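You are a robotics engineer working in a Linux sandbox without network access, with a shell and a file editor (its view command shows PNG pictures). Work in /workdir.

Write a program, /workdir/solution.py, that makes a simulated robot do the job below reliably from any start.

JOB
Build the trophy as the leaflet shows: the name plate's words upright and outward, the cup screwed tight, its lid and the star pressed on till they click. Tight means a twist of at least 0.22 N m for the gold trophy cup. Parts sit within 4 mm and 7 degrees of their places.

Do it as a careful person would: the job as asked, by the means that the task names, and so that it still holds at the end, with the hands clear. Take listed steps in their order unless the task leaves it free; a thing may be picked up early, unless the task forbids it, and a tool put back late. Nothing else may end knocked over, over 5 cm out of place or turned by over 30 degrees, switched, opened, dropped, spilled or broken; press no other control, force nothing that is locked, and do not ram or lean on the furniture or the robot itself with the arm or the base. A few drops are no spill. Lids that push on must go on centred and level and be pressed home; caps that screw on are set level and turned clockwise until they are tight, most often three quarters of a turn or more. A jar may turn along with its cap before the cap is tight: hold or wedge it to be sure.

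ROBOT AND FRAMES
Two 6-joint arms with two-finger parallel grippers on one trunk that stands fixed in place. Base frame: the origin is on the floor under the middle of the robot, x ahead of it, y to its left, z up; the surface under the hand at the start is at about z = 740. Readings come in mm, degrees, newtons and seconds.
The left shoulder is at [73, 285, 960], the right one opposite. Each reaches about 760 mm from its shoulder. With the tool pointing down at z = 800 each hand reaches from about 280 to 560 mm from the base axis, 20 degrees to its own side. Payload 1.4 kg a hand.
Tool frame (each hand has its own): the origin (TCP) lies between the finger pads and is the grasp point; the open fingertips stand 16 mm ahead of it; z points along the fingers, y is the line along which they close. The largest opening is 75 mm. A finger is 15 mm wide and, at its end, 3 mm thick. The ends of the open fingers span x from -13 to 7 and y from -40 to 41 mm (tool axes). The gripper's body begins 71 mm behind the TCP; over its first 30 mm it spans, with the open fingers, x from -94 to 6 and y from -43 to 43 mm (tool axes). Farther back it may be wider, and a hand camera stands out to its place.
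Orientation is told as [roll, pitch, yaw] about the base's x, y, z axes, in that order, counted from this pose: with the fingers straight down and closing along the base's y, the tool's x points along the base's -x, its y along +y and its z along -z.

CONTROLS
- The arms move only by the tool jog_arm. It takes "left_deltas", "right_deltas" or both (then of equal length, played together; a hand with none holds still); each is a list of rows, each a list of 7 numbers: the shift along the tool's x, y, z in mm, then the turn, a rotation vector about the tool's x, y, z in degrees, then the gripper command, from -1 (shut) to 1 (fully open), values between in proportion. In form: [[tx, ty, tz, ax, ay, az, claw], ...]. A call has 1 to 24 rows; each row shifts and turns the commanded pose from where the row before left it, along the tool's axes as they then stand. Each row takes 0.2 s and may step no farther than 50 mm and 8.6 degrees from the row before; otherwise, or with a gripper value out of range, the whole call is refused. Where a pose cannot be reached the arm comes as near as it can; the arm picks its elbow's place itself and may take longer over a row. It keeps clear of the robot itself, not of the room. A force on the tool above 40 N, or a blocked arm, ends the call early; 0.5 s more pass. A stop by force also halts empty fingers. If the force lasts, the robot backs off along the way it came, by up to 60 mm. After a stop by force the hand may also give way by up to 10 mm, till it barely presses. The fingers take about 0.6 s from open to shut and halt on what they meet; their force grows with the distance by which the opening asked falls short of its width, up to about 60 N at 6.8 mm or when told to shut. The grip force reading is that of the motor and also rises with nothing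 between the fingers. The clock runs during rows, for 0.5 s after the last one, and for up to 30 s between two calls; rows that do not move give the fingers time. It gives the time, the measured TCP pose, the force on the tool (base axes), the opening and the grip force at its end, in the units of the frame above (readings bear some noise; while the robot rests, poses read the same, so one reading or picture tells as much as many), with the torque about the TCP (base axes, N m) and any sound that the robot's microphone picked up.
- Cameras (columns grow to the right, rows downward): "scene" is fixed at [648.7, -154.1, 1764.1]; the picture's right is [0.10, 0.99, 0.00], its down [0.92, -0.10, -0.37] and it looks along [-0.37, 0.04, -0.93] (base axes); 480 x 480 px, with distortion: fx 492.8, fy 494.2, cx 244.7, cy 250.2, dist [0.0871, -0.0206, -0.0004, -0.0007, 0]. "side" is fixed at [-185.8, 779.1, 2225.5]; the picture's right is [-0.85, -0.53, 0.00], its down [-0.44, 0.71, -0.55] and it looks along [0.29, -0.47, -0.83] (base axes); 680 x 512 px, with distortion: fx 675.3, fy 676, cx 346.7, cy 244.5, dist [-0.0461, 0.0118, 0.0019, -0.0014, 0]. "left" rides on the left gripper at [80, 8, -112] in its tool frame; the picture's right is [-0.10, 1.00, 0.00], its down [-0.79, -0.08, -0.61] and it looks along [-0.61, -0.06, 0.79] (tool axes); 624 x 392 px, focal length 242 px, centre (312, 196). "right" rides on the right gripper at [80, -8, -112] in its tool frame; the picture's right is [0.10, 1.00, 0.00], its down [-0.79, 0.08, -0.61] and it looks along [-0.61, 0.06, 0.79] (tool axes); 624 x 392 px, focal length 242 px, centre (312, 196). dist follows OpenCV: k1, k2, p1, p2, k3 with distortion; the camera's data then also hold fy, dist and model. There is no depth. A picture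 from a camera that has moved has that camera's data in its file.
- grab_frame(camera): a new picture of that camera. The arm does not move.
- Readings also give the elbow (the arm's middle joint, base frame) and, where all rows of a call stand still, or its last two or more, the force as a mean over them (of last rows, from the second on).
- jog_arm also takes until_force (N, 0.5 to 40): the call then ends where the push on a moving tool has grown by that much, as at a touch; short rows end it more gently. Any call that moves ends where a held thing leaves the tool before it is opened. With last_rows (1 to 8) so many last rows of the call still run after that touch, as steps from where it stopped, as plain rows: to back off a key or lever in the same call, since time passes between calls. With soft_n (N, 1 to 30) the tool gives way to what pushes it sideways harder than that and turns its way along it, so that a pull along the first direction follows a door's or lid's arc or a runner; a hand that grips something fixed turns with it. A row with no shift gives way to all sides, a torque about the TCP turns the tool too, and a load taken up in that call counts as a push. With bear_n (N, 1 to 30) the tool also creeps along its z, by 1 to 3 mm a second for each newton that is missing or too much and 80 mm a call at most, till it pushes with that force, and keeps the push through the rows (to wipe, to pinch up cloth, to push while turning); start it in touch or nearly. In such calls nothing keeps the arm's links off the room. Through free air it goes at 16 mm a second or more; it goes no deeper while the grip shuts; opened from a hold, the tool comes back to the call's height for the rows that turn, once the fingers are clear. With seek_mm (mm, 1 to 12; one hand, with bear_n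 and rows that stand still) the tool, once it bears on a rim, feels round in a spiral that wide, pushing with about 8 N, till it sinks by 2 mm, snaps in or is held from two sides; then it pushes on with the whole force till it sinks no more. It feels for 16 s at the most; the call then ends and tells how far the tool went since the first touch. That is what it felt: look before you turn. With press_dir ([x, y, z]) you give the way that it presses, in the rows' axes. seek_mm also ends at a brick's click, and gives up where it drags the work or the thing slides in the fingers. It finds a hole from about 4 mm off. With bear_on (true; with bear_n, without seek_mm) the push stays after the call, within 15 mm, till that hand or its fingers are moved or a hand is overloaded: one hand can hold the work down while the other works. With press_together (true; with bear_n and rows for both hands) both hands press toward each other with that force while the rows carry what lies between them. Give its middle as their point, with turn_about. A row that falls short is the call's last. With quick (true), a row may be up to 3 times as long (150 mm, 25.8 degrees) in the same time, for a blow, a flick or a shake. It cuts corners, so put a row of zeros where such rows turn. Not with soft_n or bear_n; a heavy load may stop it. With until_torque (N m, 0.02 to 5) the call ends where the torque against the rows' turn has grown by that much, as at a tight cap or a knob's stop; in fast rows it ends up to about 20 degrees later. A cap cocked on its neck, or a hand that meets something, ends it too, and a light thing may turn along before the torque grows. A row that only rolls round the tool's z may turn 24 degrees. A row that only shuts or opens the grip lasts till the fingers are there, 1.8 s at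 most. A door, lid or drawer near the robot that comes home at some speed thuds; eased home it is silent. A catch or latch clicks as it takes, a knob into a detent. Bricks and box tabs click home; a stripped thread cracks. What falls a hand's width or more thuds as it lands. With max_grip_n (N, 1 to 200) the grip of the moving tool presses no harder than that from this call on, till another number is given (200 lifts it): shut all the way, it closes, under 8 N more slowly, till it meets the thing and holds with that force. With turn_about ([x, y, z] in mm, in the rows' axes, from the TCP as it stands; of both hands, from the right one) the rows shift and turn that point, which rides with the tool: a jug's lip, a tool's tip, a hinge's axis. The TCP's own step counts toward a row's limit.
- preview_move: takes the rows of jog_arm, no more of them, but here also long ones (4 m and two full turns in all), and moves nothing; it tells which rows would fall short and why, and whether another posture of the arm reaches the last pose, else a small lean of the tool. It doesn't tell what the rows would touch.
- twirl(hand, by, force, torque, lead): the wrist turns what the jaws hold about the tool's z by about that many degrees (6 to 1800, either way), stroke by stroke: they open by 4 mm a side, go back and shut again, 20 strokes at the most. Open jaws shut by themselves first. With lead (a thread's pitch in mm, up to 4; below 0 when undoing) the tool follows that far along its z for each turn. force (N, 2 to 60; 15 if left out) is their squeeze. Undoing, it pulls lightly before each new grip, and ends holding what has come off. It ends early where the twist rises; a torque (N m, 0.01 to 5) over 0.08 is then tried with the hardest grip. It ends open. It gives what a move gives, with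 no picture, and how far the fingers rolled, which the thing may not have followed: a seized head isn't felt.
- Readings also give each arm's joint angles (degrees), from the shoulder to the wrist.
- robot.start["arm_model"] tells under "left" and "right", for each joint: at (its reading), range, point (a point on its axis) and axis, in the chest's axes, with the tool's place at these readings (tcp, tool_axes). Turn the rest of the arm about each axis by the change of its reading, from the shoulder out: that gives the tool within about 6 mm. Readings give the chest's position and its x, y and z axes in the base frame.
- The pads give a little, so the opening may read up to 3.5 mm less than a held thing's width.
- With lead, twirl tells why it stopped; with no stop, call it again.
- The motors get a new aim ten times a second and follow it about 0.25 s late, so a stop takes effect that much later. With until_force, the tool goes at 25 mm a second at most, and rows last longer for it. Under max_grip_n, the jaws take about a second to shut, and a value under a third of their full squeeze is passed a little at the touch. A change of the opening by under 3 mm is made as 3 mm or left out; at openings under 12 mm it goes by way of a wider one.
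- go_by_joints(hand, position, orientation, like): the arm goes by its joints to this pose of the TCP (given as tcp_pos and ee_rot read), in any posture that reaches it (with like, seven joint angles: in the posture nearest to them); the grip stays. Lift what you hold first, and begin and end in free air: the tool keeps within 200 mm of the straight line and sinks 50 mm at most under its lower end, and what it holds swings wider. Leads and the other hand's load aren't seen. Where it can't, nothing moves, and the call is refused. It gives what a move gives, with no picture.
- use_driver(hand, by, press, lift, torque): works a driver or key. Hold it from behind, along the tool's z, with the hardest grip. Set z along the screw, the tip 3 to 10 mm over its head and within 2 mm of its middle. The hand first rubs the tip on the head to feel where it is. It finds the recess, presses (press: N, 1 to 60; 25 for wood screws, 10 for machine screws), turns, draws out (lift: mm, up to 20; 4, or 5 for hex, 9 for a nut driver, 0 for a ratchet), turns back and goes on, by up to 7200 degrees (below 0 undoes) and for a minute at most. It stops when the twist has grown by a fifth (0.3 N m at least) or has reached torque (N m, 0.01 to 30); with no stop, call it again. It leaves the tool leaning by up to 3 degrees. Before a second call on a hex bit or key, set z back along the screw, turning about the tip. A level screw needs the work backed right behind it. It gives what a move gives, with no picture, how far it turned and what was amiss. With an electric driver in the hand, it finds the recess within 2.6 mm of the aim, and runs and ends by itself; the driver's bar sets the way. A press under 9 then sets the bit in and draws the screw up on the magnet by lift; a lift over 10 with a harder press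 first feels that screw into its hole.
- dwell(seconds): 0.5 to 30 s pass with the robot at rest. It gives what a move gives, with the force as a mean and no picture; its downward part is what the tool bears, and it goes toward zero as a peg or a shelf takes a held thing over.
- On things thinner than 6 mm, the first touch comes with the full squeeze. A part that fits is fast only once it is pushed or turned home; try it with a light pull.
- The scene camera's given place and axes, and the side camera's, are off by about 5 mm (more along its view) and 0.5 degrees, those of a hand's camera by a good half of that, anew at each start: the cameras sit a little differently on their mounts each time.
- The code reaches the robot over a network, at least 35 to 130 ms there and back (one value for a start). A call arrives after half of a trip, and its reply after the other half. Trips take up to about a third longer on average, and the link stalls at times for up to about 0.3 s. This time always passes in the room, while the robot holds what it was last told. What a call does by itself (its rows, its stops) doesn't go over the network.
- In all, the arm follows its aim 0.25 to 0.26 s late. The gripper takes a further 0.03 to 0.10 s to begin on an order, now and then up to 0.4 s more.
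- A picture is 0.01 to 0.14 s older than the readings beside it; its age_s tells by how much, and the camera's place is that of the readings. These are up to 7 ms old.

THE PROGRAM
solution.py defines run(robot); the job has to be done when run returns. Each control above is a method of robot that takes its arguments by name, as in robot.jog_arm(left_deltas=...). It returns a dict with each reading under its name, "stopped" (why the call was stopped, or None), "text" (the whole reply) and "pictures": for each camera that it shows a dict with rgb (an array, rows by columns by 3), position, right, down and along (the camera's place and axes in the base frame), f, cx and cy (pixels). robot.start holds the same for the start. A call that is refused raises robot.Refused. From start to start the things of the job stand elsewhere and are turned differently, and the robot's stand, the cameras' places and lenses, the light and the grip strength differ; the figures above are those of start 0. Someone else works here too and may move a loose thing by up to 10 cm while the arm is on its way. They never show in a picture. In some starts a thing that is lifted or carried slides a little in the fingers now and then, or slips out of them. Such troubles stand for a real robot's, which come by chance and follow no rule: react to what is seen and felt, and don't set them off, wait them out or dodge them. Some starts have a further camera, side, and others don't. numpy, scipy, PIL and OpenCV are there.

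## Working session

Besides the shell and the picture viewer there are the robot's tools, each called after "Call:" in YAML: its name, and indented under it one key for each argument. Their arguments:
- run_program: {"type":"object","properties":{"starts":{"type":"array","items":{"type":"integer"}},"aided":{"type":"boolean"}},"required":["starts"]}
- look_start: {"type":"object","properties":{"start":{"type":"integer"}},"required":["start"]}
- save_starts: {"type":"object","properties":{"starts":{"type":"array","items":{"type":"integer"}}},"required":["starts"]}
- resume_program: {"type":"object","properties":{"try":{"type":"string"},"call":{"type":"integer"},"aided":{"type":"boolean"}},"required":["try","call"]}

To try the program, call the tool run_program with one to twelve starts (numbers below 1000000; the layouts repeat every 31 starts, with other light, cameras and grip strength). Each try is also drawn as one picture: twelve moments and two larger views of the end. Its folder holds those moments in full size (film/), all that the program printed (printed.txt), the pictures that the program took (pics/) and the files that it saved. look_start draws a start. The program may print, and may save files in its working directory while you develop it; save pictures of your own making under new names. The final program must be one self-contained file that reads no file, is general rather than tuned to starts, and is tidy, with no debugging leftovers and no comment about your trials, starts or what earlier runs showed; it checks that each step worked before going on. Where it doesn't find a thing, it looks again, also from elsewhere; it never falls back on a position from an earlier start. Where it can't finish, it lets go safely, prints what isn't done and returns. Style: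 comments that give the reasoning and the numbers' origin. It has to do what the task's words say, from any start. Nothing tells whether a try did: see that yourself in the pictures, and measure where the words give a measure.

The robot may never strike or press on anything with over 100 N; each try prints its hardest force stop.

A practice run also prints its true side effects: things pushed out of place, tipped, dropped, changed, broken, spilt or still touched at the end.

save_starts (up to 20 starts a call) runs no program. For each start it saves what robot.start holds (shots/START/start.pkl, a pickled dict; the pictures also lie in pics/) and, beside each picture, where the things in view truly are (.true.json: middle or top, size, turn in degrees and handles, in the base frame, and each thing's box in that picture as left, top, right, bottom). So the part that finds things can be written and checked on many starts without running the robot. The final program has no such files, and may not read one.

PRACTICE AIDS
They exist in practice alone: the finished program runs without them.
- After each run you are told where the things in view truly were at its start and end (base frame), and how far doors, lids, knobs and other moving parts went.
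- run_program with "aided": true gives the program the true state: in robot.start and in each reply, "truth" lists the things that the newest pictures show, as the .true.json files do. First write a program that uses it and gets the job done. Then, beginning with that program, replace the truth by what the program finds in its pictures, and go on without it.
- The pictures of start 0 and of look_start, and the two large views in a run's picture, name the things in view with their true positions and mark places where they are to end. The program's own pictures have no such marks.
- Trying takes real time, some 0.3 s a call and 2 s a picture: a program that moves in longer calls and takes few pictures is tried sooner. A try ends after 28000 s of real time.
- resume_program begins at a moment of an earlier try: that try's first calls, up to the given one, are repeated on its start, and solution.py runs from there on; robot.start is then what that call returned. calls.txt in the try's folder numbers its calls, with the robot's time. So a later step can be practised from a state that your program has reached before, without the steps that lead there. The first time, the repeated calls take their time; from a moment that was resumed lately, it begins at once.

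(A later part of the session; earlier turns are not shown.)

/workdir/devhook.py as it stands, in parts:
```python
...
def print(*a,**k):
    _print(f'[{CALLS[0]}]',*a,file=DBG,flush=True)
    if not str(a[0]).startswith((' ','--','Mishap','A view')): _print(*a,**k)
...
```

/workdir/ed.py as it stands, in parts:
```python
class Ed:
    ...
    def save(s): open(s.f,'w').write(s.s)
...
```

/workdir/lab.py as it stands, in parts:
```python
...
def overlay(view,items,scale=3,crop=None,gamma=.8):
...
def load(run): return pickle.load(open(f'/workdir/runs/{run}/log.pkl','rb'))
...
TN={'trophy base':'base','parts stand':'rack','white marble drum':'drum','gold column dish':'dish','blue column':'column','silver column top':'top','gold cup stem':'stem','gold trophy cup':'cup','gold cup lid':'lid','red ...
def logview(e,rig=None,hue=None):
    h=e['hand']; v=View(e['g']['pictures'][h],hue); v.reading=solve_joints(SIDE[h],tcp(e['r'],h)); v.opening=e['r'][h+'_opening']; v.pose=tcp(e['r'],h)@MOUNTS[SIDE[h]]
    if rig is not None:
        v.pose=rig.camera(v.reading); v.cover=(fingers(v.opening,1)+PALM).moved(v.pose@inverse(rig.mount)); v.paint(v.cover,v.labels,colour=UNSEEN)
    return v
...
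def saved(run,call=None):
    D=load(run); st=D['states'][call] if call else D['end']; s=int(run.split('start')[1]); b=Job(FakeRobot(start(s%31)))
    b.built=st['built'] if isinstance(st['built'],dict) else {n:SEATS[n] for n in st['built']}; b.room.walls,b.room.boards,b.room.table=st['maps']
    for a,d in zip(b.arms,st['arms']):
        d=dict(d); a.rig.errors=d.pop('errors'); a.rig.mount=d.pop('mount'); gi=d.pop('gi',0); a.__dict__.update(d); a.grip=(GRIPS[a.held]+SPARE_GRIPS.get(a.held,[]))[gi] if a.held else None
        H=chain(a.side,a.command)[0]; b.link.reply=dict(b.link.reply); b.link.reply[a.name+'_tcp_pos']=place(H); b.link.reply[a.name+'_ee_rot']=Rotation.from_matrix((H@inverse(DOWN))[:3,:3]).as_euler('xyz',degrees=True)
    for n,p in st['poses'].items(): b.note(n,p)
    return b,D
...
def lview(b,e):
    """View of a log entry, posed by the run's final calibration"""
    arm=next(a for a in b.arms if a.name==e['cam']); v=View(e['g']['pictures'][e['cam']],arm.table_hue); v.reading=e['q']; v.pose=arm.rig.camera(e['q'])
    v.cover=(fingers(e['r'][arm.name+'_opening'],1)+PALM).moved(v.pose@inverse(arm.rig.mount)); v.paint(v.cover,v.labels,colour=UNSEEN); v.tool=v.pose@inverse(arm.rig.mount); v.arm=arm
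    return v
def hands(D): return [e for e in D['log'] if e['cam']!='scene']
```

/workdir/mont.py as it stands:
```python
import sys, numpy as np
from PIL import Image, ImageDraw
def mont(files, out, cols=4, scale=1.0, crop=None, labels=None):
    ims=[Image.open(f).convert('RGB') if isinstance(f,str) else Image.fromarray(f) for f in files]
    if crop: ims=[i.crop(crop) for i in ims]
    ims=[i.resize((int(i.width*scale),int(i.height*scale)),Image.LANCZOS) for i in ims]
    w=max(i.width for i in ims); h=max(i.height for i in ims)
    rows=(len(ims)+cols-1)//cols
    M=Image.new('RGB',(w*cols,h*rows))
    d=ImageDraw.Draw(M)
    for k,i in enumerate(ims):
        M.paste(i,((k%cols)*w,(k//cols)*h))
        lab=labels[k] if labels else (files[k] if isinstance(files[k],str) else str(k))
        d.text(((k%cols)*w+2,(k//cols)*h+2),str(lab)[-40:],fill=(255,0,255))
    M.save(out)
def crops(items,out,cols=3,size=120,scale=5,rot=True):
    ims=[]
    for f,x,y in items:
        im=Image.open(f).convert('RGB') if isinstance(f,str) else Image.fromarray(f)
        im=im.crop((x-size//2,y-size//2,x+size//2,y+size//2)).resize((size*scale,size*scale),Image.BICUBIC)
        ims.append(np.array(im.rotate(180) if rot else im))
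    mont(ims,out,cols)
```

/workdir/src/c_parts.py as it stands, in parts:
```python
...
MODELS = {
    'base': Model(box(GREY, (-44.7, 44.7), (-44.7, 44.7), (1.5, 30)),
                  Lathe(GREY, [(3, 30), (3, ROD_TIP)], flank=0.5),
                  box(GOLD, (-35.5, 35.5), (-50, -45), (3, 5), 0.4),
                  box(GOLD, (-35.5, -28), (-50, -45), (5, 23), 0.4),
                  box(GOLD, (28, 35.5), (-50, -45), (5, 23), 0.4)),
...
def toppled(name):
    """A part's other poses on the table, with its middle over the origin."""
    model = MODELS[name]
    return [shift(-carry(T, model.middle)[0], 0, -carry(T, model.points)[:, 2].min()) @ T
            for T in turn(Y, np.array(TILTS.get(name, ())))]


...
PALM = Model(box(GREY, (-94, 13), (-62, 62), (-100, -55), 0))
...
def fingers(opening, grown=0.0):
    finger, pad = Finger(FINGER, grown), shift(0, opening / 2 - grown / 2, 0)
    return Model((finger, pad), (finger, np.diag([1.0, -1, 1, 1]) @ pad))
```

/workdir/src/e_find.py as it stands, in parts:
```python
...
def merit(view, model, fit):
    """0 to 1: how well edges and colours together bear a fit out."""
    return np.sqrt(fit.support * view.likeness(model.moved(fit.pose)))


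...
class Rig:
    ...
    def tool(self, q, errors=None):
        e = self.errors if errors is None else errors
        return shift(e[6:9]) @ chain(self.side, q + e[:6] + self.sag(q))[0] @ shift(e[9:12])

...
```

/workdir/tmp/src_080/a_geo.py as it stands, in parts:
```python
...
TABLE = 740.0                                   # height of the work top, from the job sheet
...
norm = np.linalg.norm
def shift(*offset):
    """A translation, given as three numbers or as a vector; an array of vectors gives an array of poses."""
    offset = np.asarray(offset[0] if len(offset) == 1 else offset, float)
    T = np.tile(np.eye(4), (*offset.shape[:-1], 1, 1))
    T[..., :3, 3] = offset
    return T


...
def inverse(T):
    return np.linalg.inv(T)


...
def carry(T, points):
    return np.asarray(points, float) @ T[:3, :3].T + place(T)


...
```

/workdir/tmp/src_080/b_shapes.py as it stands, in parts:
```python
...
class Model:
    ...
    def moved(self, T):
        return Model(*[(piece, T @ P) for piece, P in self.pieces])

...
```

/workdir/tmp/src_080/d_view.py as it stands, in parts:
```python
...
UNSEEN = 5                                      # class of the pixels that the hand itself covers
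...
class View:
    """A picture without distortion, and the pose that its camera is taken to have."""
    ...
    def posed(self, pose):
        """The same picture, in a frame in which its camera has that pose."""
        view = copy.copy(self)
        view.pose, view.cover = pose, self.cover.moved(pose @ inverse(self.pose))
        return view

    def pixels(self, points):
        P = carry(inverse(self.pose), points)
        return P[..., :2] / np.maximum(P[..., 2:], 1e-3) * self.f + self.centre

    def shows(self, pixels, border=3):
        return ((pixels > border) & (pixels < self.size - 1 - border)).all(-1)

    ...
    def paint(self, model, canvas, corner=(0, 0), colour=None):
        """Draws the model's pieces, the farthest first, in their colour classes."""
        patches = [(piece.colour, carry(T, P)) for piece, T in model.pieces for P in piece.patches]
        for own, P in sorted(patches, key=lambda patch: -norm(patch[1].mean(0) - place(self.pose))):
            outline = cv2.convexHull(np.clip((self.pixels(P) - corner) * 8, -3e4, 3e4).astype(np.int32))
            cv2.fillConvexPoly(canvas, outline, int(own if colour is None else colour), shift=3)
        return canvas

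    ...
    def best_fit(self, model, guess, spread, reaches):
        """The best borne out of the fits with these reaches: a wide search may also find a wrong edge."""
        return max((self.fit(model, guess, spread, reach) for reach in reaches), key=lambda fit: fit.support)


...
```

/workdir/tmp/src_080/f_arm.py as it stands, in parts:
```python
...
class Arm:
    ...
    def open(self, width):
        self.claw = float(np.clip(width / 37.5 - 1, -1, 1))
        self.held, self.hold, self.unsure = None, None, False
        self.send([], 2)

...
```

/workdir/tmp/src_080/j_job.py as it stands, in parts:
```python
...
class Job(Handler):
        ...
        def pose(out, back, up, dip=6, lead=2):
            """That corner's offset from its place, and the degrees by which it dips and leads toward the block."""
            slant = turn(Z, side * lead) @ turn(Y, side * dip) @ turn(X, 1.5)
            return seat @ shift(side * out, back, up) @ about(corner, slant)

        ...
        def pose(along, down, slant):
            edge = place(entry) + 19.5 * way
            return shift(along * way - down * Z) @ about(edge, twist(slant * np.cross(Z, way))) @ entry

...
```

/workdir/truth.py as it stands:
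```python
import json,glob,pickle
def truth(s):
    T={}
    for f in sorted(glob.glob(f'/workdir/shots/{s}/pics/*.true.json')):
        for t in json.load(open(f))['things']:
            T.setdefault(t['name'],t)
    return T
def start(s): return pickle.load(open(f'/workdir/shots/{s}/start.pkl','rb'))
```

Call:
run_program:
  starts: [4092,4095,4098,4101,4104,4107,4110,4113,4116,4119]
  aided: true

```text
start 4092: the program ran to its end; ended at 790 s after 439 calls; force stops 0; side effects: none; picture: runs/081_start4092/film.png
truly, at the start (base frame, mm): trophy base middle [336.0, -165.0, 824.0], turned -98.0 degrees; silver name plate middle [467.0, 98.0, 763.0], turned -94.0 degrees; white marble drum middle [492.0, -93.0, 749.0], turned -76.0 degrees; gold column dish middle [357.0, -427.0, 746.0], turned -138.0 degrees; blue column middle [388.0, -14.0, 775.0], turned -54.0 degrees; silver column top middle [494.0, -198.0, 748.0], turned 39.0 degrees; gold cup stem middle [370.0, 119.0, 754.0], turned 31.0 degrees; gold trophy cup middle [231.0, -478.0, 769.0], turned -164.0 degrees; gold cup lid middle [263.0, -345.0, 755.0], turned -144.0 degrees; red star middle [226.0, 285.0, 746.0], turned -9.0 degrees; parts stand middle [466.0, 73.0, 747.0], turned -94.0 degrees; leaflet middle [663.0, -20.0, 873.0], turned -90.0 degrees; stock carton middle [710.0, 420.0, 785.0], turned -97.0 degrees
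truly, at the end (base frame, mm): trophy base middle [305.0, -156.0, 824.0], turned -150.0 degrees; silver name plate middle [283.0, -118.0, 764.0], turned -149.0 degrees; white marble drum middle [306.0, -159.0, 779.0], turned -92.0 degrees; gold column dish middle [306.0, -158.0, 794.0], turned -71.0 degrees; blue column middle [305.0, -157.0, 827.0], turned -70.0 degrees; silver column top middle [180.0, -170.0, 748.0], turned 60.0 degrees; gold cup stem middle [370.0, 119.0, 754.0], turned 31.0 degrees; gold trophy cup middle [231.0, -478.0, 769.0], turned -164.0 degrees; gold cup lid middle [449.0, -517.0, 755.0], turned -129.0 degrees; red star middle [226.0, 285.0, 746.0], turned -9.0 degrees
experiment>attempt Trouble('too many mishaps')

start 4095: the program ran to its end; ended at 1235 s after 674 calls; force stops 0; side effects: none; picture: runs/081_start4095/film.png
truly, at the start (base frame, mm): trophy base middle [511.0, 77.0, 824.0], turned 71.0 degrees; silver name plate middle [656.0, 66.0, 763.0], turned -67.0 degrees; white marble drum middle [535.0, -41.0, 749.0], turned 146.0 degrees; gold column dish middle [569.0, -242.0, 746.0], turned -12.0 degrees; blue column middle [426.0, 220.0, 775.0], turned 158.0 degrees; silver column top middle [546.0, -432.0, 748.0], turned -72.0 degrees; gold cup stem middle [417.0, 288.0, 754.0], turned 175.0 degrees; gold trophy cup middle [409.0, -118.0, 769.0], turned 80.0 degrees; gold cup lid middle [653.0, -246.0, 755.0], turned 17.0 degrees; red star middle [501.0, 229.0, 746.0], turned -135.0 degrees; parts stand middle [667.0, 43.0, 747.0], turned -67.0 degrees
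truly, at the end (base frame, mm): trophy base middle [394.0, -298.0, 824.0], turned -90.0 degrees; silver name plate middle [350.0, -298.0, 764.0], turned -90.0 degrees; white marble drum middle [396.0, -298.0, 779.0], turned 116.0 degrees; gold column dish middle [396.0, -298.0, 794.0], turned -26.0 degrees; blue column middle [396.0, -298.0, 827.0], turned 83.0 degrees; silver column top middle [396.0, -298.0, 864.0], turned 170.0 degrees; gold cup stem middle [396.0, -297.0, 886.0], turned 85.0 degrees; gold trophy cup middle [913.0, -349.0, 764.0], turned 113.0 degrees; gold cup lid middle [653.0, -246.0, 755.0], turned 17.0 degrees; red star middle [501.0, 229.0, 746.0], turned -135.0 degrees
experiment>attempt Trouble('too many mishaps')

start 4098: the program ran to its end; ended at 1287 s after 677 calls; force stops 0; side effects: tr star on the floor; picture: runs/081_start4098/film.png
truly, at the start (base frame, mm): trophy base middle [512.0, -230.0, 824.0], turned 1.0 degrees; silver name plate middle [549.0, -47.0, 763.0], turned -66.0 degrees; white marble drum middle [460.0, 166.0, 749.0], turned -95.0 degrees; gold column dish middle [481.0, -345.0, 746.0], turned 18.0 degrees; blue column middle [331.0, -42.0, 775.0], turned -104.0 degrees; silver column top middle [445.0, -465.0, 748.0], turned -33.0 degrees; gold cup stem middle [354.0, 62.0, 754.0], turned 65.0 degrees; gold trophy cup middle [456.0, -56.0, 769.0], turned -102.0 degrees; gold cup lid middle [378.0, -211.0, 755.0], turned -113.0 degrees; red star middle [447.0, 56.0, 746.0], turned 156.0 degrees; parts stand middle [559.0, -70.0, 747.0], turned -66.0 degrees; leaflet middle [754.0, -146.0, 873.0], turned -83.0 degrees
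truly, at the end (base frame, mm): trophy base middle [298.0, 179.0, 824.0], turned -31.0 degrees; silver name plate middle [276.0, 140.0, 764.0], turned -31.0 degrees; white marble drum middle [299.0, 181.0, 779.0], turned -105.0 degrees; gold column dish middle [300.0, 181.0, 794.0], turned 43.0 degrees; blue column middle [301.0, 181.0, 827.0], turned -83.0 degrees; silver column top middle [300.0, 181.0, 864.0], turned 67.0 degrees; gold cup stem middle [300.0, 181.0, 886.0], turned 65.0 degrees; gold trophy cup middle [420.0, 3.0, 764.0], turned -66.0 degrees; gold cup lid middle [378.0, -211.0, 755.0], turned -113.0 degrees; red star middle [802.0, 889.0, 6.0], turned 133.0 degrees
experiment>attempt Trouble('too many mishaps')

start 4101: the program ran to its end; ended at 746 s after 528 calls; force stops 0; side effects: none; picture: runs/081_start4101/film.png
truly, at the start (base frame, mm): trophy base middle [412.0, 34.0, 824.0], turned 174.0 degrees; silver name plate middle [661.0, 16.0, 763.0], turned -73.0 degrees; white marble drum middle [446.0, -225.0, 749.0], turned 159.0 degrees; gold column dish middle [562.0, -49.0, 746.0], turned -163.0 degrees; blue column middle [575.0, 187.0, 775.0], turned -39.0 degrees; silver column top middle [565.0, -454.0, 748.0], turned -41.0 degrees; gold cup stem middle [465.0, -87.0, 754.0], turned 45.0 degrees; gold trophy cup middle [576.0, -311.0, 769.0], turned 152.0 degrees; gold cup lid middle [664.0, -156.0, 755.0], turned 167.0 degrees; red star middle [498.0, 219.0, 746.0], turned -85.0 degrees; parts stand middle [669.0, -8.0, 747.0], turned -73.0 degrees
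truly, at the end (base frame, mm): trophy base middle [390.0, -360.0, 824.0], turned -105.0 degrees; silver name plate middle [348.0, -349.0, 764.0], turned -105.0 degrees; white marble drum middle [393.0, -360.0, 779.0], turned 128.0 degrees; gold column dish middle [393.0, -360.0, 794.0], turned 150.0 degrees; blue column middle [393.0, -359.0, 827.0], turned -126.0 degrees; silver column top middle [457.0, -389.0, 748.0], turned -18.0 degrees; gold cup stem middle [465.0, -87.0, 754.0], turned 45.0 degrees; gold trophy cup middle [471.0, 48.0, 764.0], turned 179.0 degrees; gold cup lid middle [664.0, -156.0, 755.0], turned 167.0 degrees; red star middle [498.0, 219.0, 746.0], turned -85.0 degrees
experiment>attempt Trouble('too many mishaps')

start 4104: the program ran to its end; ended at 2290 s after 1400 calls; force stops 0; side effects: none; picture: runs/081_start4104/film.png
truly, at the start (base frame, mm): trophy base middle [529.0, -82.0, 824.0], turned 22.0 degrees; silver name plate middle [574.0, 159.0, 763.0], turned -75.0 degrees; white marble drum middle [326.0, 222.0, 749.0], turned -86.0 degrees; gold column dish middle [443.0, 43.0, 746.0], turned -104.0 degrees; blue column middle [536.0, 362.0, 775.0], turned 158.0 degrees; silver column top middle [401.0, -125.0, 748.0], turned -68.0 degrees; gold cup stem middle [329.0, -21.0, 754.0], turned 33.0 degrees; gold trophy cup middle [471.0, -226.0, 769.0], turned 165.0 degrees; gold cup lid middle [286.0, -260.0, 755.0], turned 143.0 degrees; red star middle [381.0, 326.0, 746.0], turned 140.0 degrees; parts stand middle [581.0, 135.0, 747.0], turned -75.0 degrees; leaflet middle [741.0, -61.0, 873.0], turned -91.0 degrees
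truly, at the end (base frame, mm): trophy base middle [282.0, -140.0, 824.0], turned -169.0 degrees; silver name plate middle [274.0, -97.0, 764.0], turned -169.0 degrees; white marble drum middle [282.0, -143.0, 779.0], turned -144.0 degrees; gold column dish middle [282.0, -143.0, 794.0], turned -144.0 degrees; blue column middle [281.0, -142.0, 827.0], turned -27.0 degrees; silver column top middle [282.0, -142.0, 870.0], turned -180.0 degrees; gold cup stem middle [282.0, -142.0, 892.0], turned 136.0 degrees; gold trophy cup middle [340.0, -101.0, 775.0], turned 119.0 degrees; gold cup lid middle [286.0, -260.0, 755.0], turned 143.0 degrees; red star middle [381.0, 326.0, 746.0], turned 140.0 degrees
experiment>attempt Trouble('too many mishaps')

start 4107: the program ran to its end; ended at 1490 s after 853 calls; force stops 0; side effects: none; picture: runs/081_start4107/film.png
truly, at the start (base frame, mm): trophy base middle [409.0, -252.0, 824.0], turned 159.0 degrees; silver name plate middle [551.0, 11.0, 763.0], turned -107.0 degrees; white marble drum middle [505.0, 168.0, 749.0], turned -26.0 degrees; gold column dish middle [397.0, -392.0, 746.0], turned 169.0 degrees; blue column middle [418.0, -41.0, 775.0], turned 162.0 degrees; silver column top middle [687.0, -446.0, 748.0], turned 174.0 degrees; gold cup stem middle [427.0, 174.0, 754.0], turned -158.0 degrees; gold trophy cup middle [549.0, -441.0, 769.0], turned -178.0 degrees; gold cup lid middle [634.0, -197.0, 755.0], turned -80.0 degrees; red star middle [539.0, -316.0, 746.0], turned 157.0 degrees; parts stand middle [544.0, -13.0, 747.0], turned -107.0 degrees
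truly, at the end (base frame, mm): trophy base middle [345.0, -146.0, 824.0], turned 123.0 degrees; silver name plate middle [382.0, -121.0, 764.0], turned 123.0 degrees; white marble drum middle [343.0, -147.0, 779.0], turned -173.0 degrees; gold column dish middle [343.0, -147.0, 794.0], turned 123.0 degrees; blue column middle [343.0, -147.0, 827.0], turned 85.0 degrees; silver column top middle [343.0, -147.0, 864.0], turned 146.0 degrees; gold cup stem middle [343.0, -147.0, 885.0], turned 40.0 degrees; gold trophy cup middle [343.0, -147.0, 928.0], turned -73.0 degrees; gold cup lid middle [343.0, -147.0, 967.0], turned -55.0 degrees; red star middle [343.0, -147.0, 998.0], turned -55.0 degrees
ALL DONE

start 4110: the program ran to its end; ended at 2071 s after 1117 calls; force stops 0; side effects: tr cup on the floor; picture: runs/081_start4110/film.png
truly, at the start (base frame, mm): trophy base middle [387.0, 1.0, 824.0], turned 148.0 degrees; silver name plate middle [560.0, 271.0, 763.0], turned -89.0 degrees; white marble drum middle [405.0, 115.0, 749.0], turned 3.0 degrees; gold column dish middle [525.0, -67.0, 746.0], turned 88.0 degrees; blue column middle [415.0, 233.0, 775.0], turned 74.0 degrees; silver column top middle [541.0, -202.0, 748.0], turned -116.0 degrees; gold cup stem middle [616.0, 64.0, 754.0], turned -27.0 degrees; gold trophy cup middle [510.0, 38.0, 769.0], turned 5.0 degrees; gold cup lid middle [437.0, -269.0, 755.0], turned 121.0 degrees; red star middle [356.0, 412.0, 746.0], turned -122.0 degrees; parts stand middle [560.0, 246.0, 747.0], turned -89.0 degrees
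truly, at the end (base frame, mm): trophy base middle [293.0, -145.0, 824.0], turned -154.0 degrees; silver name plate middle [273.0, -105.0, 764.0], turned -154.0 degrees; white marble drum middle [294.0, -147.0, 779.0], turned -55.0 degrees; gold column dish middle [294.0, -147.0, 794.0], turned 35.0 degrees; blue column middle [293.0, -147.0, 827.0], turned -98.0 degrees; silver column top middle [294.0, -147.0, 870.0], turned -29.0 degrees; gold cup stem middle [295.0, -148.0, 892.0], turned 158.0 degrees; gold trophy cup middle [-299.0, -577.0, 24.0], turned -73.0 degrees; gold cup lid middle [437.0, -269.0, 755.0], turned 121.0 degrees; red star middle [356.0, 412.0, 746.0], turned -122.0 degrees; parts stand middle [560.0, 244.0, 747.0], turned -89.0 degrees
experiment>attempt Trouble('too many mishaps')

start 4113: the program ran to its end; ended at 1172 s after 633 calls; force stops 0; side effects: none; picture: runs/081_start4113/film.png
truly, at the start (base frame, mm): trophy base middle [410.0, -79.0, 824.0], turned -96.0 degrees; silver name plate middle [623.0, 91.0, 763.0], turned -97.0 degrees; white marble drum middle [544.0, 210.0, 749.0], turned 159.0 degrees; gold column dish middle [548.0, -315.0, 746.0], turned -60.0 degrees; blue column middle [537.0, -49.0, 775.0], turned 159.0 degrees; silver column top middle [432.0, -342.0, 748.0], turned 148.0 degrees; gold cup stem middle [541.0, 39.0, 754.0], turned 3.0 degrees; gold trophy cup middle [598.0, -461.0, 769.0], turned 111.0 degrees; gold cup lid middle [497.0, -197.0, 755.0], turned -87.0 degrees; red star middle [636.0, -95.0, 746.0], turned -34.0 degrees; parts stand middle [621.0, 66.0, 747.0], turned -97.0 degrees
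truly, at the end (base frame, mm): trophy base middle [334.0, -240.0, 824.0], turned -120.0 degrees; silver name plate middle [296.0, -219.0, 764.0], turned -120.0 degrees; white marble drum middle [337.0, -241.0, 779.0], turned 118.0 degrees; gold column dish middle [337.0, -241.0, 794.0], turned -45.0 degrees; blue column middle [338.0, -240.0, 827.0], turned 144.0 degrees; silver column top middle [938.0, -304.0, 748.0], turned 131.0 degrees; gold cup stem middle [541.0, 39.0, 754.0], turned 3.0 degrees; gold trophy cup middle [598.0, -461.0, 769.0], turned 111.0 degrees; gold cup lid middle [497.0, -197.0, 755.0], turned -87.0 degrees; red star middle [636.0, -95.0, 746.0], turned -34.0 degrees
experiment>attempt Trouble('too many mishaps')

start 4116: the program ran to its end; ended at 1742 s after 1035 calls; force stops 0; side effects: tr cup on the floor; picture: runs/081_start4116/film.png
truly, at the start (base frame, mm): trophy base middle [494.0, -17.0, 824.0], turned -119.0 degrees; silver name plate middle [566.0, 164.0, 763.0], turned -93.0 degrees; white marble drum middle [471.0, 122.0, 749.0], turned 126.0 degrees; gold column dish middle [372.0, -61.0, 746.0], turned -44.0 degrees; blue column middle [409.0, 228.0, 775.0], turned -96.0 degrees; silver column top middle [493.0, -284.0, 748.0], turned 34.0 degrees; gold cup stem middle [459.0, 315.0, 754.0], turned 39.0 degrees; gold trophy cup middle [619.0, -77.0, 769.0], turned 119.0 degrees; gold cup lid middle [516.0, -191.0, 755.0], turned 84.0 degrees; red star middle [345.0, -161.0, 746.0], turned 46.0 degrees; parts stand middle [565.0, 139.0, 747.0], turned -93.0 degrees
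truly, at the end (base frame, mm): trophy base middle [355.0, -356.0, 824.0], turned -167.0 degrees; silver name plate middle [345.0, -313.0, 764.0], turned -167.0 degrees; white marble drum middle [356.0, -359.0, 779.0], turned 49.0 degrees; gold column dish middle [355.0, -359.0, 794.0], turned -125.0 degrees; blue column middle [355.0, -360.0, 827.0], turned 110.0 degrees; silver column top middle [356.0, -359.0, 870.0], turned 42.0 degrees; gold cup stem middle [356.0, -358.0, 892.0], turned -140.0 degrees; gold trophy cup middle [170.0, -671.0, 24.0], turned -116.0 degrees; gold cup lid middle [516.0, -191.0, 755.0], turned 84.0 degrees; red star middle [345.0, -161.0, 746.0], turned 46.0 degrees
experiment>attempt Trouble('too many mishaps')

start 4119: the program ran to its end; ended at 1386 s after 699 calls; force stops 0; side effects: tr cup on the floor; picture: runs/081_start4119/film.png
truly, at the start (base frame, mm): trophy base middle [433.0, -155.0, 824.0], turned 10.0 degrees; silver name plate middle [610.0, 102.0, 763.0], turned -69.0 degrees; white marble drum middle [495.0, 13.0, 749.0], turned 94.0 degrees; gold column dish middle [571.0, -337.0, 746.0], turned -9.0 degrees; blue column middle [528.0, 127.0, 775.0], turned -143.0 degrees; silver column top middle [438.0, -399.0, 748.0], turned -147.0 degrees; gold cup stem middle [540.0, 248.0, 754.0], turned -47.0 degrees; gold trophy cup middle [565.0, -95.0, 769.0], turned -162.0 degrees; gold cup lid middle [624.0, -229.0, 755.0], turned -148.0 degrees; red star middle [663.0, -103.0, 746.0], turned -80.0 degrees; parts stand middle [620.0, 79.0, 747.0], turned -69.0 degrees
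truly, at the end (base frame, mm): trophy base middle [366.0, -139.0, 824.0], turned -150.0 degrees; silver name plate middle [344.0, -101.0, 764.0], turned -149.0 degrees; white marble drum middle [367.0, -141.0, 779.0], turned 94.0 degrees; gold column dish middle [367.0, -141.0, 794.0], turned 20.0 degrees; blue column middle [368.0, -141.0, 827.0], turned 158.0 degrees; silver column top middle [368.0, -141.0, 864.0], turned -75.0 degrees; gold cup stem middle [367.0, -141.0, 886.0], turned -105.0 degrees; gold trophy cup middle [166.0, -585.0, 24.0], turned 142.0 degrees; gold cup lid middle [624.0, -229.0, 755.0], turned -148.0 degrees; red star middle [663.0, -103.0, 746.0], turned -80.0 degrees
experiment>attempt Trouble('too many mishaps')
```

```bash
cd /workdir; for s in 4104 4110 4116; do echo "== $s"; grep -E "DROP|Mishap|stock|seated top|-- top|rests|pass |hold top|shut top|sight top" runs/081_start$s/dbg.txt | awk '/-- top put/{print; exit} {print}' | cut -c1-170 | tail -24; grep "truth" runs/081_start$s/dbg.txt | grep -oE "top \[[^]]*\] y-?[0-9]+ t[0-9]+" | uniq | head -4; done
```

```text
== 4104
[282]     sight top 0.9 0.89 [-1.61  0.72  2.01] [ 0.02 -0.01 -0.  ]
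[289]     shut top 46.5 [-0.72 -0.81  0.21] [-0.21  0.2  -0.01]
[291]     hold top 0.85 [-0.1  -0.28 -0.14] [-0.03 -0.23  0.  ] 46.5
[292]   DROP top at [ 289.67 -138.21  956.14] base [ 278.13 -142.52  740.  ]
[293] Mishap: the right arm stopped: dropped on purpose.
[294]   truth base [281.0, -138.0, 824.0] y-165 t0 | plate [270.0, -96.0, 764.0] y-165 t0 | drum [282.0, -141.0, 779.0] y-114 t0 | dish [281.0, -140.0, 794.0] y-102 t0 | 
[304]     seated top 0.33 0.17 20 0.46 [ 1.81 -1.6  -9.61]
[306]     seated top 0.0 0.0 1 0.0 [0. 0. 0.]
[308]     seated top 0.0 0.0 1 0.0 [0. 0. 0.]
[308]     stock ['top', 'lid'] {'top': array([519.12, -66.89, 740.  ])}
[313]     sight top 0.74 0.79 [ 1.97  1.96 -4.16] [-0.02  0.03  0.  ]
[321]     shut top 46.2 [0.68 0.09 3.41] [ 0.05 -0.34 -0.14]
[323]     hold top 0.68 [-0.12 -0.13 -0.18] [-0.01  0.77  0.  ] 46.2
[326]     hold top 0.65 [ 1.04  0.16 -0.85] [ 0.05 -0.09 -0.01] 46.2
[329]     hold top 0.66 [ 0.5  -0.13 -0.59] [ 0.02  0.38 -0.  ] 46.2
[349]     seated top 0.8 0.78 46 0.8 [-0.41  0.15  4.08]
[349] -- top put on call 349 clock 565.3 cpu 73
top [401.0, -126.0, 766.0] y-68 t0
top [282.0, -141.0, 870.0] y-35 t180
top [281.0, -141.0, 870.0] y-35 t180
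top [282.0, -141.0, 870.0] y-35 t180
== 4110
[243]     sight top 0.86 0.88 [-1.98 -1.08  1.45] [-0.01  0.   -0.  ]
[250]     shut top 46.0 [-1.78 -0.38  0.62] [ 0.1   0.14 -0.13]
[252]     hold top 0.85 [-0.24  0.02  0.11] [ 0.04  0.17 -0.  ] 46.0
[253]   DROP top at [ 456.22 -138.96  886.77] base [ 292.37 -147.38  740.  ]
[254] Mishap: the right arm stopped: dropped on purpose.
[255]   truth base [291.0, -143.0, 824.0] y-150 t0 | plate [269.0, -106.0, 764.0] y-149 t0 | drum [292.0, -146.0, 779.0] y-20 t0 | dish [292.0, -145.0, 794.0] y87 t0 | co
[266]     seated top 0.37 0.09 28 0.48 [  0.64   0.73 -12.92]
[268]     seated top 0.0 0.0 1 0.0 [-0. -0.  0.]
[270]     seated top 0.0 0.0 1 0.0 [-0. -0.  0.]
[270]     stock ['top'] {'top': array([529.47, -70.13, 740.  ])}
[273]     sight top 0.71 0.78 [ 1.58  0.5  -4.04] [-0.02  0.04  0.  ]
[281]     shut top 46.5 [2.41 0.87 7.18] [ 0.03 -0.05 -0.36]
[283]     hold top 0.61 [-0.97 -0.03 -0.86] [-0.02  1.53  0.  ] 46.5
[286]     hold top 0.62 [0.07 0.34 0.19] [ 0.03 -0.69 -0.01] 46.5
[290]     hold top 0.59 [-0.04  0.01  0.04] [ 0.04  0.32 -0.01] 46.5
[310]     seated top 0.73 0.66 48 0.77 [-0.62  0.44  3.19]
[310] -- top put on call 310 clock 529.3 cpu 71
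top [529.0, -64.0, 748.0] y129 t180
top [292.0, -146.0, 870.0] y129 t180
top [294.0, -146.0, 870.0] y45 t180
top [294.0, -147.0, 870.0] y-29 t180
== 4116
[274]     sight top 0.91 0.9 [-2.52 -0.27  2.02] [-0.01 -0.01  0.  ]
[281]     shut top 46.9 [ 2.4  -0.66  1.  ] [ 0.08 -0.36  0.18]
[283]     hold top 0.9 [ 0.21  0.04 -0.42] [ 0.01 -0.09 -0.  ] 46.9
[284]   DROP top at [ 358.78 -358.31  953.89] base [ 355.   -355.65  740.  ]
[285] Mishap: the right arm stopped: dropped on purpose.
[296]     seated top 0.27 0.02 37 0.37 [-0.62 -0.41  1.67]
[298]     seated top 0.0 0.0 1 0.0 [-0. -0.  0.]
[300]     seated top 0.0 0.0 1 0.0 [0. 0. 0.]
[300]     stock ['top', 'stem'] {'top': array([ 565.33, -408.78,  740.  ])}
[307]     sight top 0.72 0.78 [ 0.52 -0.53 -3.36] [-0.    0.04  0.  ]
[315]     shut top 46.9 [-2.59  0.38  2.65] [-0.01  0.28  0.23]
[317]     hold top 0.73 [ 0.83  0.16 -0.75] [ 0.01  1.03 -0.  ] 46.9
[320]     hold top 0.7 [ 0.26 -0.02 -0.21] [ 0.04  0.26 -0.01] 46.9
[325]     hold top 0.7 [ 0.15 -0.01 -0.18] [ 0.04  0.13 -0.01] 46.9
[341]     seated top 0.82 0.75 54 0.83 [-0.24 -0.03  2.14]
[341] -- top put on call 341 clock 552.3 cpu 73
top [493.0, -285.0, 763.0] y34 t0
top [355.0, -357.0, 870.0] y138 t180
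top [355.0, -358.0, 870.0] y47 t180
top [356.0, -359.0, 870.0] y42 t180
```

```bash
cd /workdir; for s in 4092 4098 4101; do echo "== $s"; grep -E -A1 "DROP|Mishap" runs/081_start$s/dbg.txt | grep -v "^--" | cut -c1-150 | head -26; done
```

```text
== 4092
[222]   DROP top at [ 297.5  -157.93  938.6 ] base [ 300.97 -158.71  740.  ]
[223] Mishap: the right arm stopped: dropped on purpose.
[223]  thread>bring>present>settle>line>_traced>follow>send
[274]   DROP lid at [ 439.25 -518.57  773.29] base [ 301.95 -161.05  740.  ]
[275] Mishap: the right arm stopped: dropped on purpose.
[275]  recover>clear_way>lay>move>set_down>line>_traced>follow>send
[301] Mishap: there is no way to move the top.
[301]  thread>bring>relay>lay>move
[327] Mishap: there is no way to move the top.
[327]  thread>bring>relay>lay>move
[353] Mishap: there is no way to move the top.
[353]  thread>bring>relay>lay>move
[379] Mishap: there is no way to move the top.
[379]  thread>bring>relay>lay>move
[405] Mishap: there is no way to move the top.
[405]  thread>bring>relay>lay>move
[431] Mishap: there is no way to move the top.
[431]  thread>bring>relay>lay>move
== 4098
[247]   DROP top at [292.71 -48.38 792.96] base [296.29 180.24 740.  ]
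[248] Mishap: the right arm stopped: dropped on purpose.
[248]  thread>bring>relay>lay>move>set_down>travel>swing>_traced>follow>send
[353]   DROP cup at [410.18  57.41 939.31] base [295.66 180.69 740.  ]
[354]    call 354 ['heard: thud, thud']
[354] Mishap: the left arm stopped: dropped on purpose.
[354]  place_cup>bring>travel>swing>_traced>follow>send
[400] Mishap: not to be found: star.
[400]  recover>take_stock
[445] Mishap: not to be found: star.
[445]  recover>take_stock
[490] Mishap: not to be found: star.
[490]  recover>take_stock
[535] Mishap: not to be found: star.
[535]  recover>take_stock
[580] Mishap: not to be found: star.
[580]  recover>take_stock
[625] Mishap: not to be found: star.
[625]  recover>take_stock
[670] Mishap: not to be found: star.
[670]  recover>take_stock
== 4101
[422]   DROP top at [ 461.54 -402.05  923.41] base [ 396.29 -360.56  740.  ]
[423] Mishap: the right arm stopped: dropped on purpose.
[423]  thread>bring>travel>swing>_traced>follow>send
[452]   DROP cup at [440.87  50.19 824.69] base [ 396.39 -358.6   740.  ]
[453] Mishap: the right arm stopped: dropped on purpose.
[453]  recover>clear_way>lay>move>set_down>travel>swing>_traced>follow>send
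[466] Mishap: there is no way to move the top.
[466]  thread>bring>relay>lay>move
[477] Mishap: there is no way to move the top.
[477]  thread>bring>relay>lay>move
[488] Mishap: there is no way to move the top.
[488]  thread>bring>relay>lay>move
[499] Mishap: there is no way to move the top.
[499]  thread>bring>relay>lay>move
[510] Mishap: there is no way to move the top.
[510]  thread>bring>relay>lay>move
[521] Mishap: there is no way to move the top.
[521]  thread>bring>relay>lay>move
```

```bash
cd /workdir; sed -n 1,110p src/b_shapes.py
```

```text
# ---------------------------------------------------------------------------------------------
# Shapes. Each piece tells what lies inside it, which edges it offers to an eye (points,
# tangents, weights) and which point sets make up its outline.
# ---------------------------------------------------------------------------------------------

GREEN, GREY, GOLD, RED, BLUE = range(5)         # colour classes; GOLD takes in wood, GREY black and white
SKIN = 0.15                                     # an edge must not be hidden by its own surface


def circle(radius, z, count):
    a = np.linspace(0, 2 * np.pi, count, endpoint=False)
    return np.c_[radius * np.cos(a), radius * np.sin(a), np.full(count, z)]


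def segment(a, b, step, weight):
    count = int(norm(b - a) / step + 0.5)
    u = (np.arange(count)[:, None] + 0.5) / max(count, 1)
    return np.c_[a + u * (b - a), np.tile(np.r_[b - a, weight], (count, 1))]


class Lathe:
    """A turned piece: outer and bore are (radius, z) profiles, rings its crisp circular edges.

    Polished flanks mirror the table, so that their outline is faint; flank is its weight.
    """

    def __init__(self, colour, outer, bore=(), rings=(), flank=1.0):
        self.colour, self.rings, self.flank = colour, rings, flank
        self.underside = [ring for ring in (*outer[:1], *bore[:1]) if ring[1] == 0]
        self.outer, self.bore = np.array(outer, float), np.array(bore, float).reshape(-1, 2)
        self.patches = [np.vstack([circle(*a, 20), circle(*b, 20)]) for a, b in zip(outer, outer[1:])]

    def inside(self, P):
        r, z = np.hypot(P[..., 0], P[..., 1]), P[..., 2]
        solid = r < np.interp(z, self.outer[:, 1], self.outer[:, 0]) - SKIN
        if len(self.bore):
            solid &= r > np.interp(z, self.bore[:, 1], self.bore[:, 0], -1, -1) + SKIN
        return solid & (z > self.outer[0, 1] + SKIN) & (z < self.outer[-1, 1] - SKIN)

    def edges(self, eye, step):
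        found, rings = [], [*self.rings, *self.underside * int(eye[2] < 0)]
        for radius, z in rings:
            P = circle(radius, z, int(max(10, 2 * np.pi * radius / step)))
            found.append(np.c_[P, -P[:, 1], P[:, 0], 0 * P[:, 0], np.ones(len(P))])
        # The outline of the flanks: ring points where the surface turns away from the eye.
        reach, bearing = max(norm(eye[:2]), 1e-6), heading(eye)
        slopes = np.arctan2(*np.diff(self.outer, axis=0).T)

        def grazing(radius, z, slope):
            cosine = (radius + np.tan(slope) * (eye[2] - z)) / reach
            return np.degrees(np.arccos(np.clip(cosine, -1, 1)))

        for a, b, slope in zip(self.outer, self.outer[1:], slopes):
            half = grazing(*a, slope)
            for sign in (-1, 1) if 0 < half < 180 else ():
                ends = carry(turn(Z, bearing + sign * half), [[a[0], 0, a[1]], [b[0], 0, b[1]]])
                found.append(segment(*ends, step, self.flank))
        for (radius, z), below, above in zip(self.outer, np.r_[np.pi / 2, slopes], np.r_[slopes, -np.pi / 2]):
            if below > above and (radius, z) not in rings:
                P = circle(radius, z, int(max(10, 2 * np.pi * radius / step)))
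                off = abs(wrap(heading(P.T) - bearing))
                P = P[(off > grazing(radius, z, below)) & (off < grazing(radius, z, above))]
                found.append(np.c_[P, -P[:, 1], P[:, 0], 0 * P[:, 0], np.full(len(P), self.flank)])
        return np.vstack(found)


class Prism:
    """A polygon drawn out from z = low to z = high."""

    def __init__(self, colour, polygon, low, high, weight=1.0):
        self.colour, self.weight, self.low, self.high = colour, weight, low, high
        self.polygon = np.array(polygon, float)
        self.sides = list(zip(self.polygon, np.roll(self.polygon, -1, 0)))
        middle = self.polygon.mean(0)
        self.patches = [np.array([[*p, z] for p in (a, b, middle) for z in (low, high)]) for a, b in self.sides]

    def inside(self, P):
        middle = self.polygon.mean(0)
        x, y = (P[..., k] + SKIN * np.sign(P[..., k] - middle[k]) for k in (0, 1))
        solid = np.zeros(x.shape, bool)
        for a, b in self.sides:
            if a[1] != b[1]:
                solid ^= ((a[1] > y) != (b[1] > y)) & (x < a[0] + (y - a[1]) * (b[0] - a[0]) / (b[1] - a[1]))
        return solid & (P[..., 2] > self.low + SKIN) & (P[..., 2] < self.high - SKIN)

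    def edges(self, eye, step):
        lines = [(np.r_[a, z], np.r_[b, z]) for a, b in self.sides for z in (self.low, self.high)]
        lines += [(np.r_[a, self.low], np.r_[a, self.high]) for a in self.polygon]
        return np.vstack([segment(a, b, step, self.weight) for a, b in lines])


def box(colour, xs, ys, zs, weight=1.0):
    return Prism(colour, [(xs[i], ys[j]) for i, j in ((0, 0), (1, 0), (1, 1), (0, 1))], *zs, weight)


class Finger:
    """A finger that lies on the +y side of its pad's plane; rows are (z, least x, most x, thickness)."""

    colour = GREY

    def __init__(self, rows, grown=0.0):
        self.rows = np.array(rows, float) + grown * np.array([0, -1, 1, 1])
        self.rows[-1, 0] += grown
        corners = [[(x, y, z) for x in (x0, x1) for y in (0, thick)] for z, x0, x1, thick in self.rows]
        self.corners = np.array(corners)
        self.patches = [np.vstack(pair) for pair in zip(self.corners, self.corners[1:])]

    def inside(self, P):
```

```bash
cd /workdir; cat > tmp/topflip.py <<'EOF'
import sys; sys.path.insert(0,'/workdir')
from lab import *
from PIL import Image
ims=[]; keep=[]
for run,lo,hi in [('081_start4104',295,330),('081_start4110',256,292),('081_start4116',286,326)]:
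    D=load(run); b,_=saved(run); row=[]
    for e in hands(D):
        if not lo<=e['call']<=hi: continue
        t=[t for t in e['g']['truth'] if t['name']=='silver column top']
        if not t: continue
        v=lview(b,e); t=t[0]
        uv=v.pixels(np.array(t['centre'])) if not e['held'] else v.posed(v.arm.rig.mount).pixels(carry(e['hold'],[0,0,8]))
        if not v.shows(uv[None]).all(): continue
        row.append(overlay(v,[],2,(uv[0],uv[1],55)))
    print(run,len(row)); row=(row[:3]+row[-4:]+[row[0]*0]*7)[:7]; ims.append(np.hstack(row)); del D
Image.fromarray(np.vstack(ims)).save('tmp/o.png')
EOF
export OMP_NUM_THREADS=1 OPENBLAS_NUM_THREADS=1; python tmp/topflip.py
```

```text
081_start4104 3
081_start4110 7
081_start4116 3
```

View /workdir/tmp/o.png

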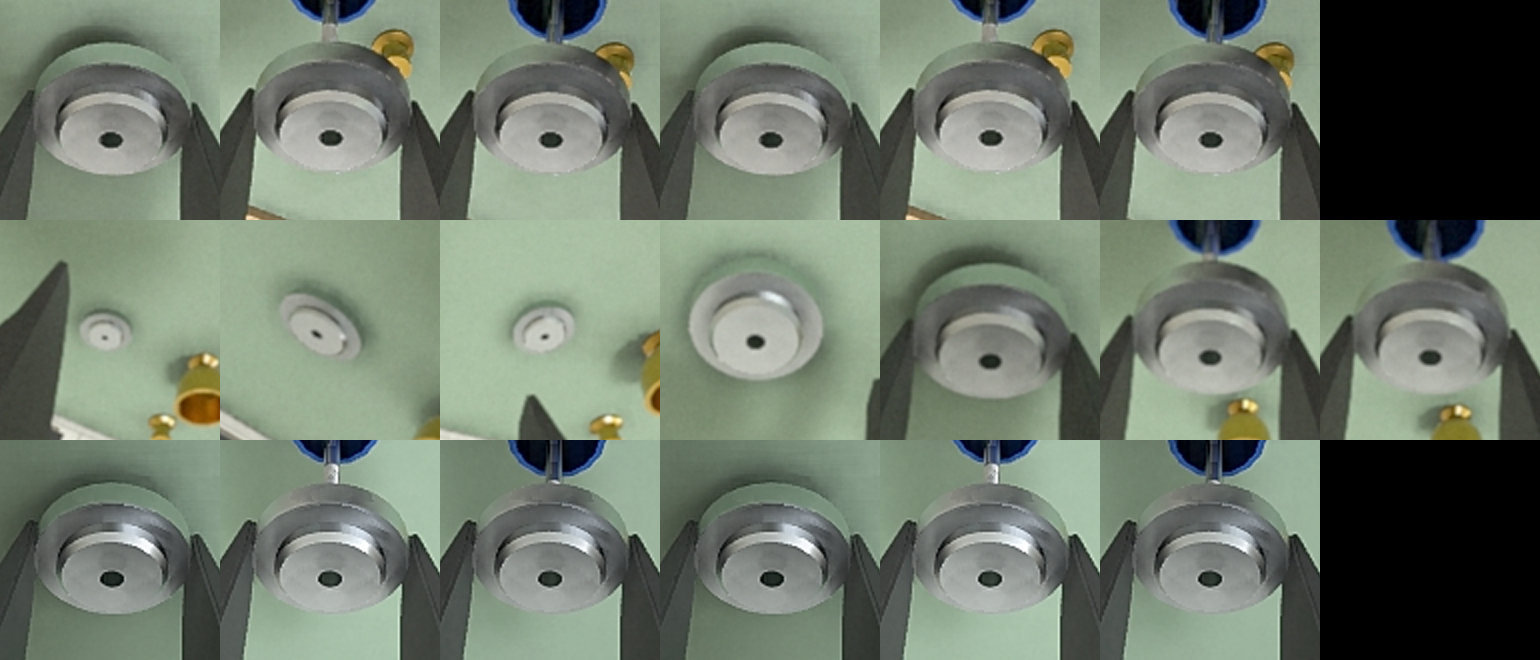

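```bash
cd /workdir; cat > tmp/flipcache.py <<'EOF'
import sys; sys.path.insert(0,'/workdir')
from lab import *
import re
# close pictures taken just before a grip of dish/top/stem/cup -> small cache
out=[]
for run in sys.argv[2:]:
    try: D=load(run); b,_=saved(run)
    except Exception as e: print(run,repr(e)); continue
    del _
    H=hands(D)
    for k,e in enumerate(H):
        if e['held']: continue
        v=None
        for n in ('dish','top','stem','cup'):
            P=e['poses'].get(n)
            if P is None or abs(P[2,2])<.99: continue
            arm=next(a for a in b.arms if a.name==e['cam']); tool=arm.rig.tool(e['q'])
            d=carry(inverse(tool),carry(P,MODELS[n].middle))
            if norm(d[:2])<30 and 0<d[2]<130:
                t=[t for x in H[max(k-6,0):k+2] for t in x['g'].get('truth',[]) if TN.get(t['name'])==n]
                v=lview(b,e); del v.arm
                out.append(dict(run=run,call=e['call'],name=n,P=P,tilt=t[-1]['tilt'] if t else None,pic=e['g']['pictures'][e['cam']],hue=arm.table_hue,pose=v.pose,mount=arm.rig.mount,opening=e['r'][arm.name+'_opening'],others={m:Q for m,Q in e['poses'].items() if m!=n},built=e['built']))
    del D,H
pickle.dump(out,open(sys.argv[1],'wb')); print(len(out))
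EOF
export OMP_NUM_THREADS=1 OPENBLAS_NUM_THREADS=1; python tmp/flipcache.py tmp/flipA.pkl $(ls runs | grep -E "^08[01]_") 2>&1 | tail -3
cat > tmp/fliptest.py <<'EOF'
import sys; sys.path.insert(0,'/workdir')
from lab import *
import collections
C=[c for f in sys.argv[1:] for c in pickle.load(open(f,'rb'))]
R=collections.defaultdict(list)
for c in C:
    if c['tilt'] is None or 20<c['tilt']<160: continue
    v=View(c['pic'],c['hue']); v.pose=c['pose']; v.cover=(fingers(c['opening'],1)+PALM).moved(v.pose@inverse(c['mount'])); v.paint(v.cover,v.labels,colour=UNSEEN)
    n=c['name']; m=MODELS[n]; res=[]
    for rest in (np.eye(4),toppled(n)[-1]):
        f=v.best_fit(m,shift(*c['P'][:2,3],TABLE)@rest,(10,10,1.5,.15,.15,.02),(12,30)); res.append((f.support,merit(v,m,f)))
    R[n,c['tilt']>90].append(np.ravel(res))
for k in sorted(R):
    A=np.array(R[k]); ok=A[:,[1,3]].max(1)>.5; A=A[ok]; d=A[:,2]-A[:,0]; dm=A[:,3]-A[:,1]
    print(k,len(A),'support up',np.percentile(A[:,0],[0,50,100]),'down',np.percentile(A[:,2],[0,50,100]),'diff',np.percentile(d,[0,10,50,90,100]),'merit diff',np.percentile(dm,[0,50,100]))
EOF
python tmp/fliptest.py tmp/flipA.pkl
```

```text
135
('cup', False) 34 support up [0.73 0.89 0.94] down [0.17 0.36 0.49] diff [-0.64 -0.62 -0.52 -0.41 -0.4 ] merit diff [-0.51 -0.38 -0.29]
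('cup', True) 1 support up [0.25 0.25 0.25] down [0.75 0.75 0.75] diff [0.5 0.5 0.5 0.5 0.5] merit diff [0.4 0.4 0.4]
('dish', False) 26 support up [0.64 0.79 0.85] down [0.42 0.5  0.7 ] diff [-0.38 -0.35 -0.26 -0.13 -0.05] merit diff [-0.25 -0.17 -0.06]
('stem', False) 35 support up [0.68 0.88 0.94] down [0.28 0.34 0.4 ] diff [-0.61 -0.57 -0.53 -0.41 -0.31] merit diff [-0.44 -0.38 -0.26]
('top', False) 30 support up [0.69 0.89 0.94] down [0.26 0.34 0.49] diff [-0.59 -0.57 -0.53 -0.42 -0.35] merit diff [-0.37 -0.33 -0.2 ]
('top', True) 3 support up [0.71 0.72 0.74] down [0.35 0.52 0.64] diff [-0.36 -0.33 -0.22 -0.11 -0.08] merit diff [-0.22 -0.15 -0.06]
```

```bash
cd /workdir; cat > tmp/flipov.py <<'EOF'
import sys; sys.path.insert(0,'/workdir')
from lab import *
from PIL import Image
C=pickle.load(open('tmp/flipA.pkl','rb')); ims=[]
ups=[c for c in C if c['name']=='top' and c['tilt']==0][:1]
for c in [c for c in C if c['name']=='top' and (c['tilt'] or 0)>160]+ups:
    v=View(c['pic'],c['hue']); v.pose=c['pose']; v.cover=(fingers(c['opening'],1)+PALM).moved(v.pose@inverse(c['mount']))
    m=MODELS['top']; col=[]
    for rest in (toppled('top')[-1],):
        if c['tilt']==0: rest=np.eye(4)
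        f=v.best_fit(m,shift(*c['P'][:2,3],TABLE)@rest,(10,10,1.5,.15,.15,.02),(12,30)); uv=v.pixels(carry(f.pose,m.middle))
        col+=[overlay(v,[],4,(*uv,45)),overlay(v,[(m,f.pose)],4,(*uv,45))]
    ims.append(np.vstack(col))
Image.fromarray(np.hstack(ims)).save('tmp/o.png')
EOF
python tmp/flipov.py
```

```text
(no output)
```

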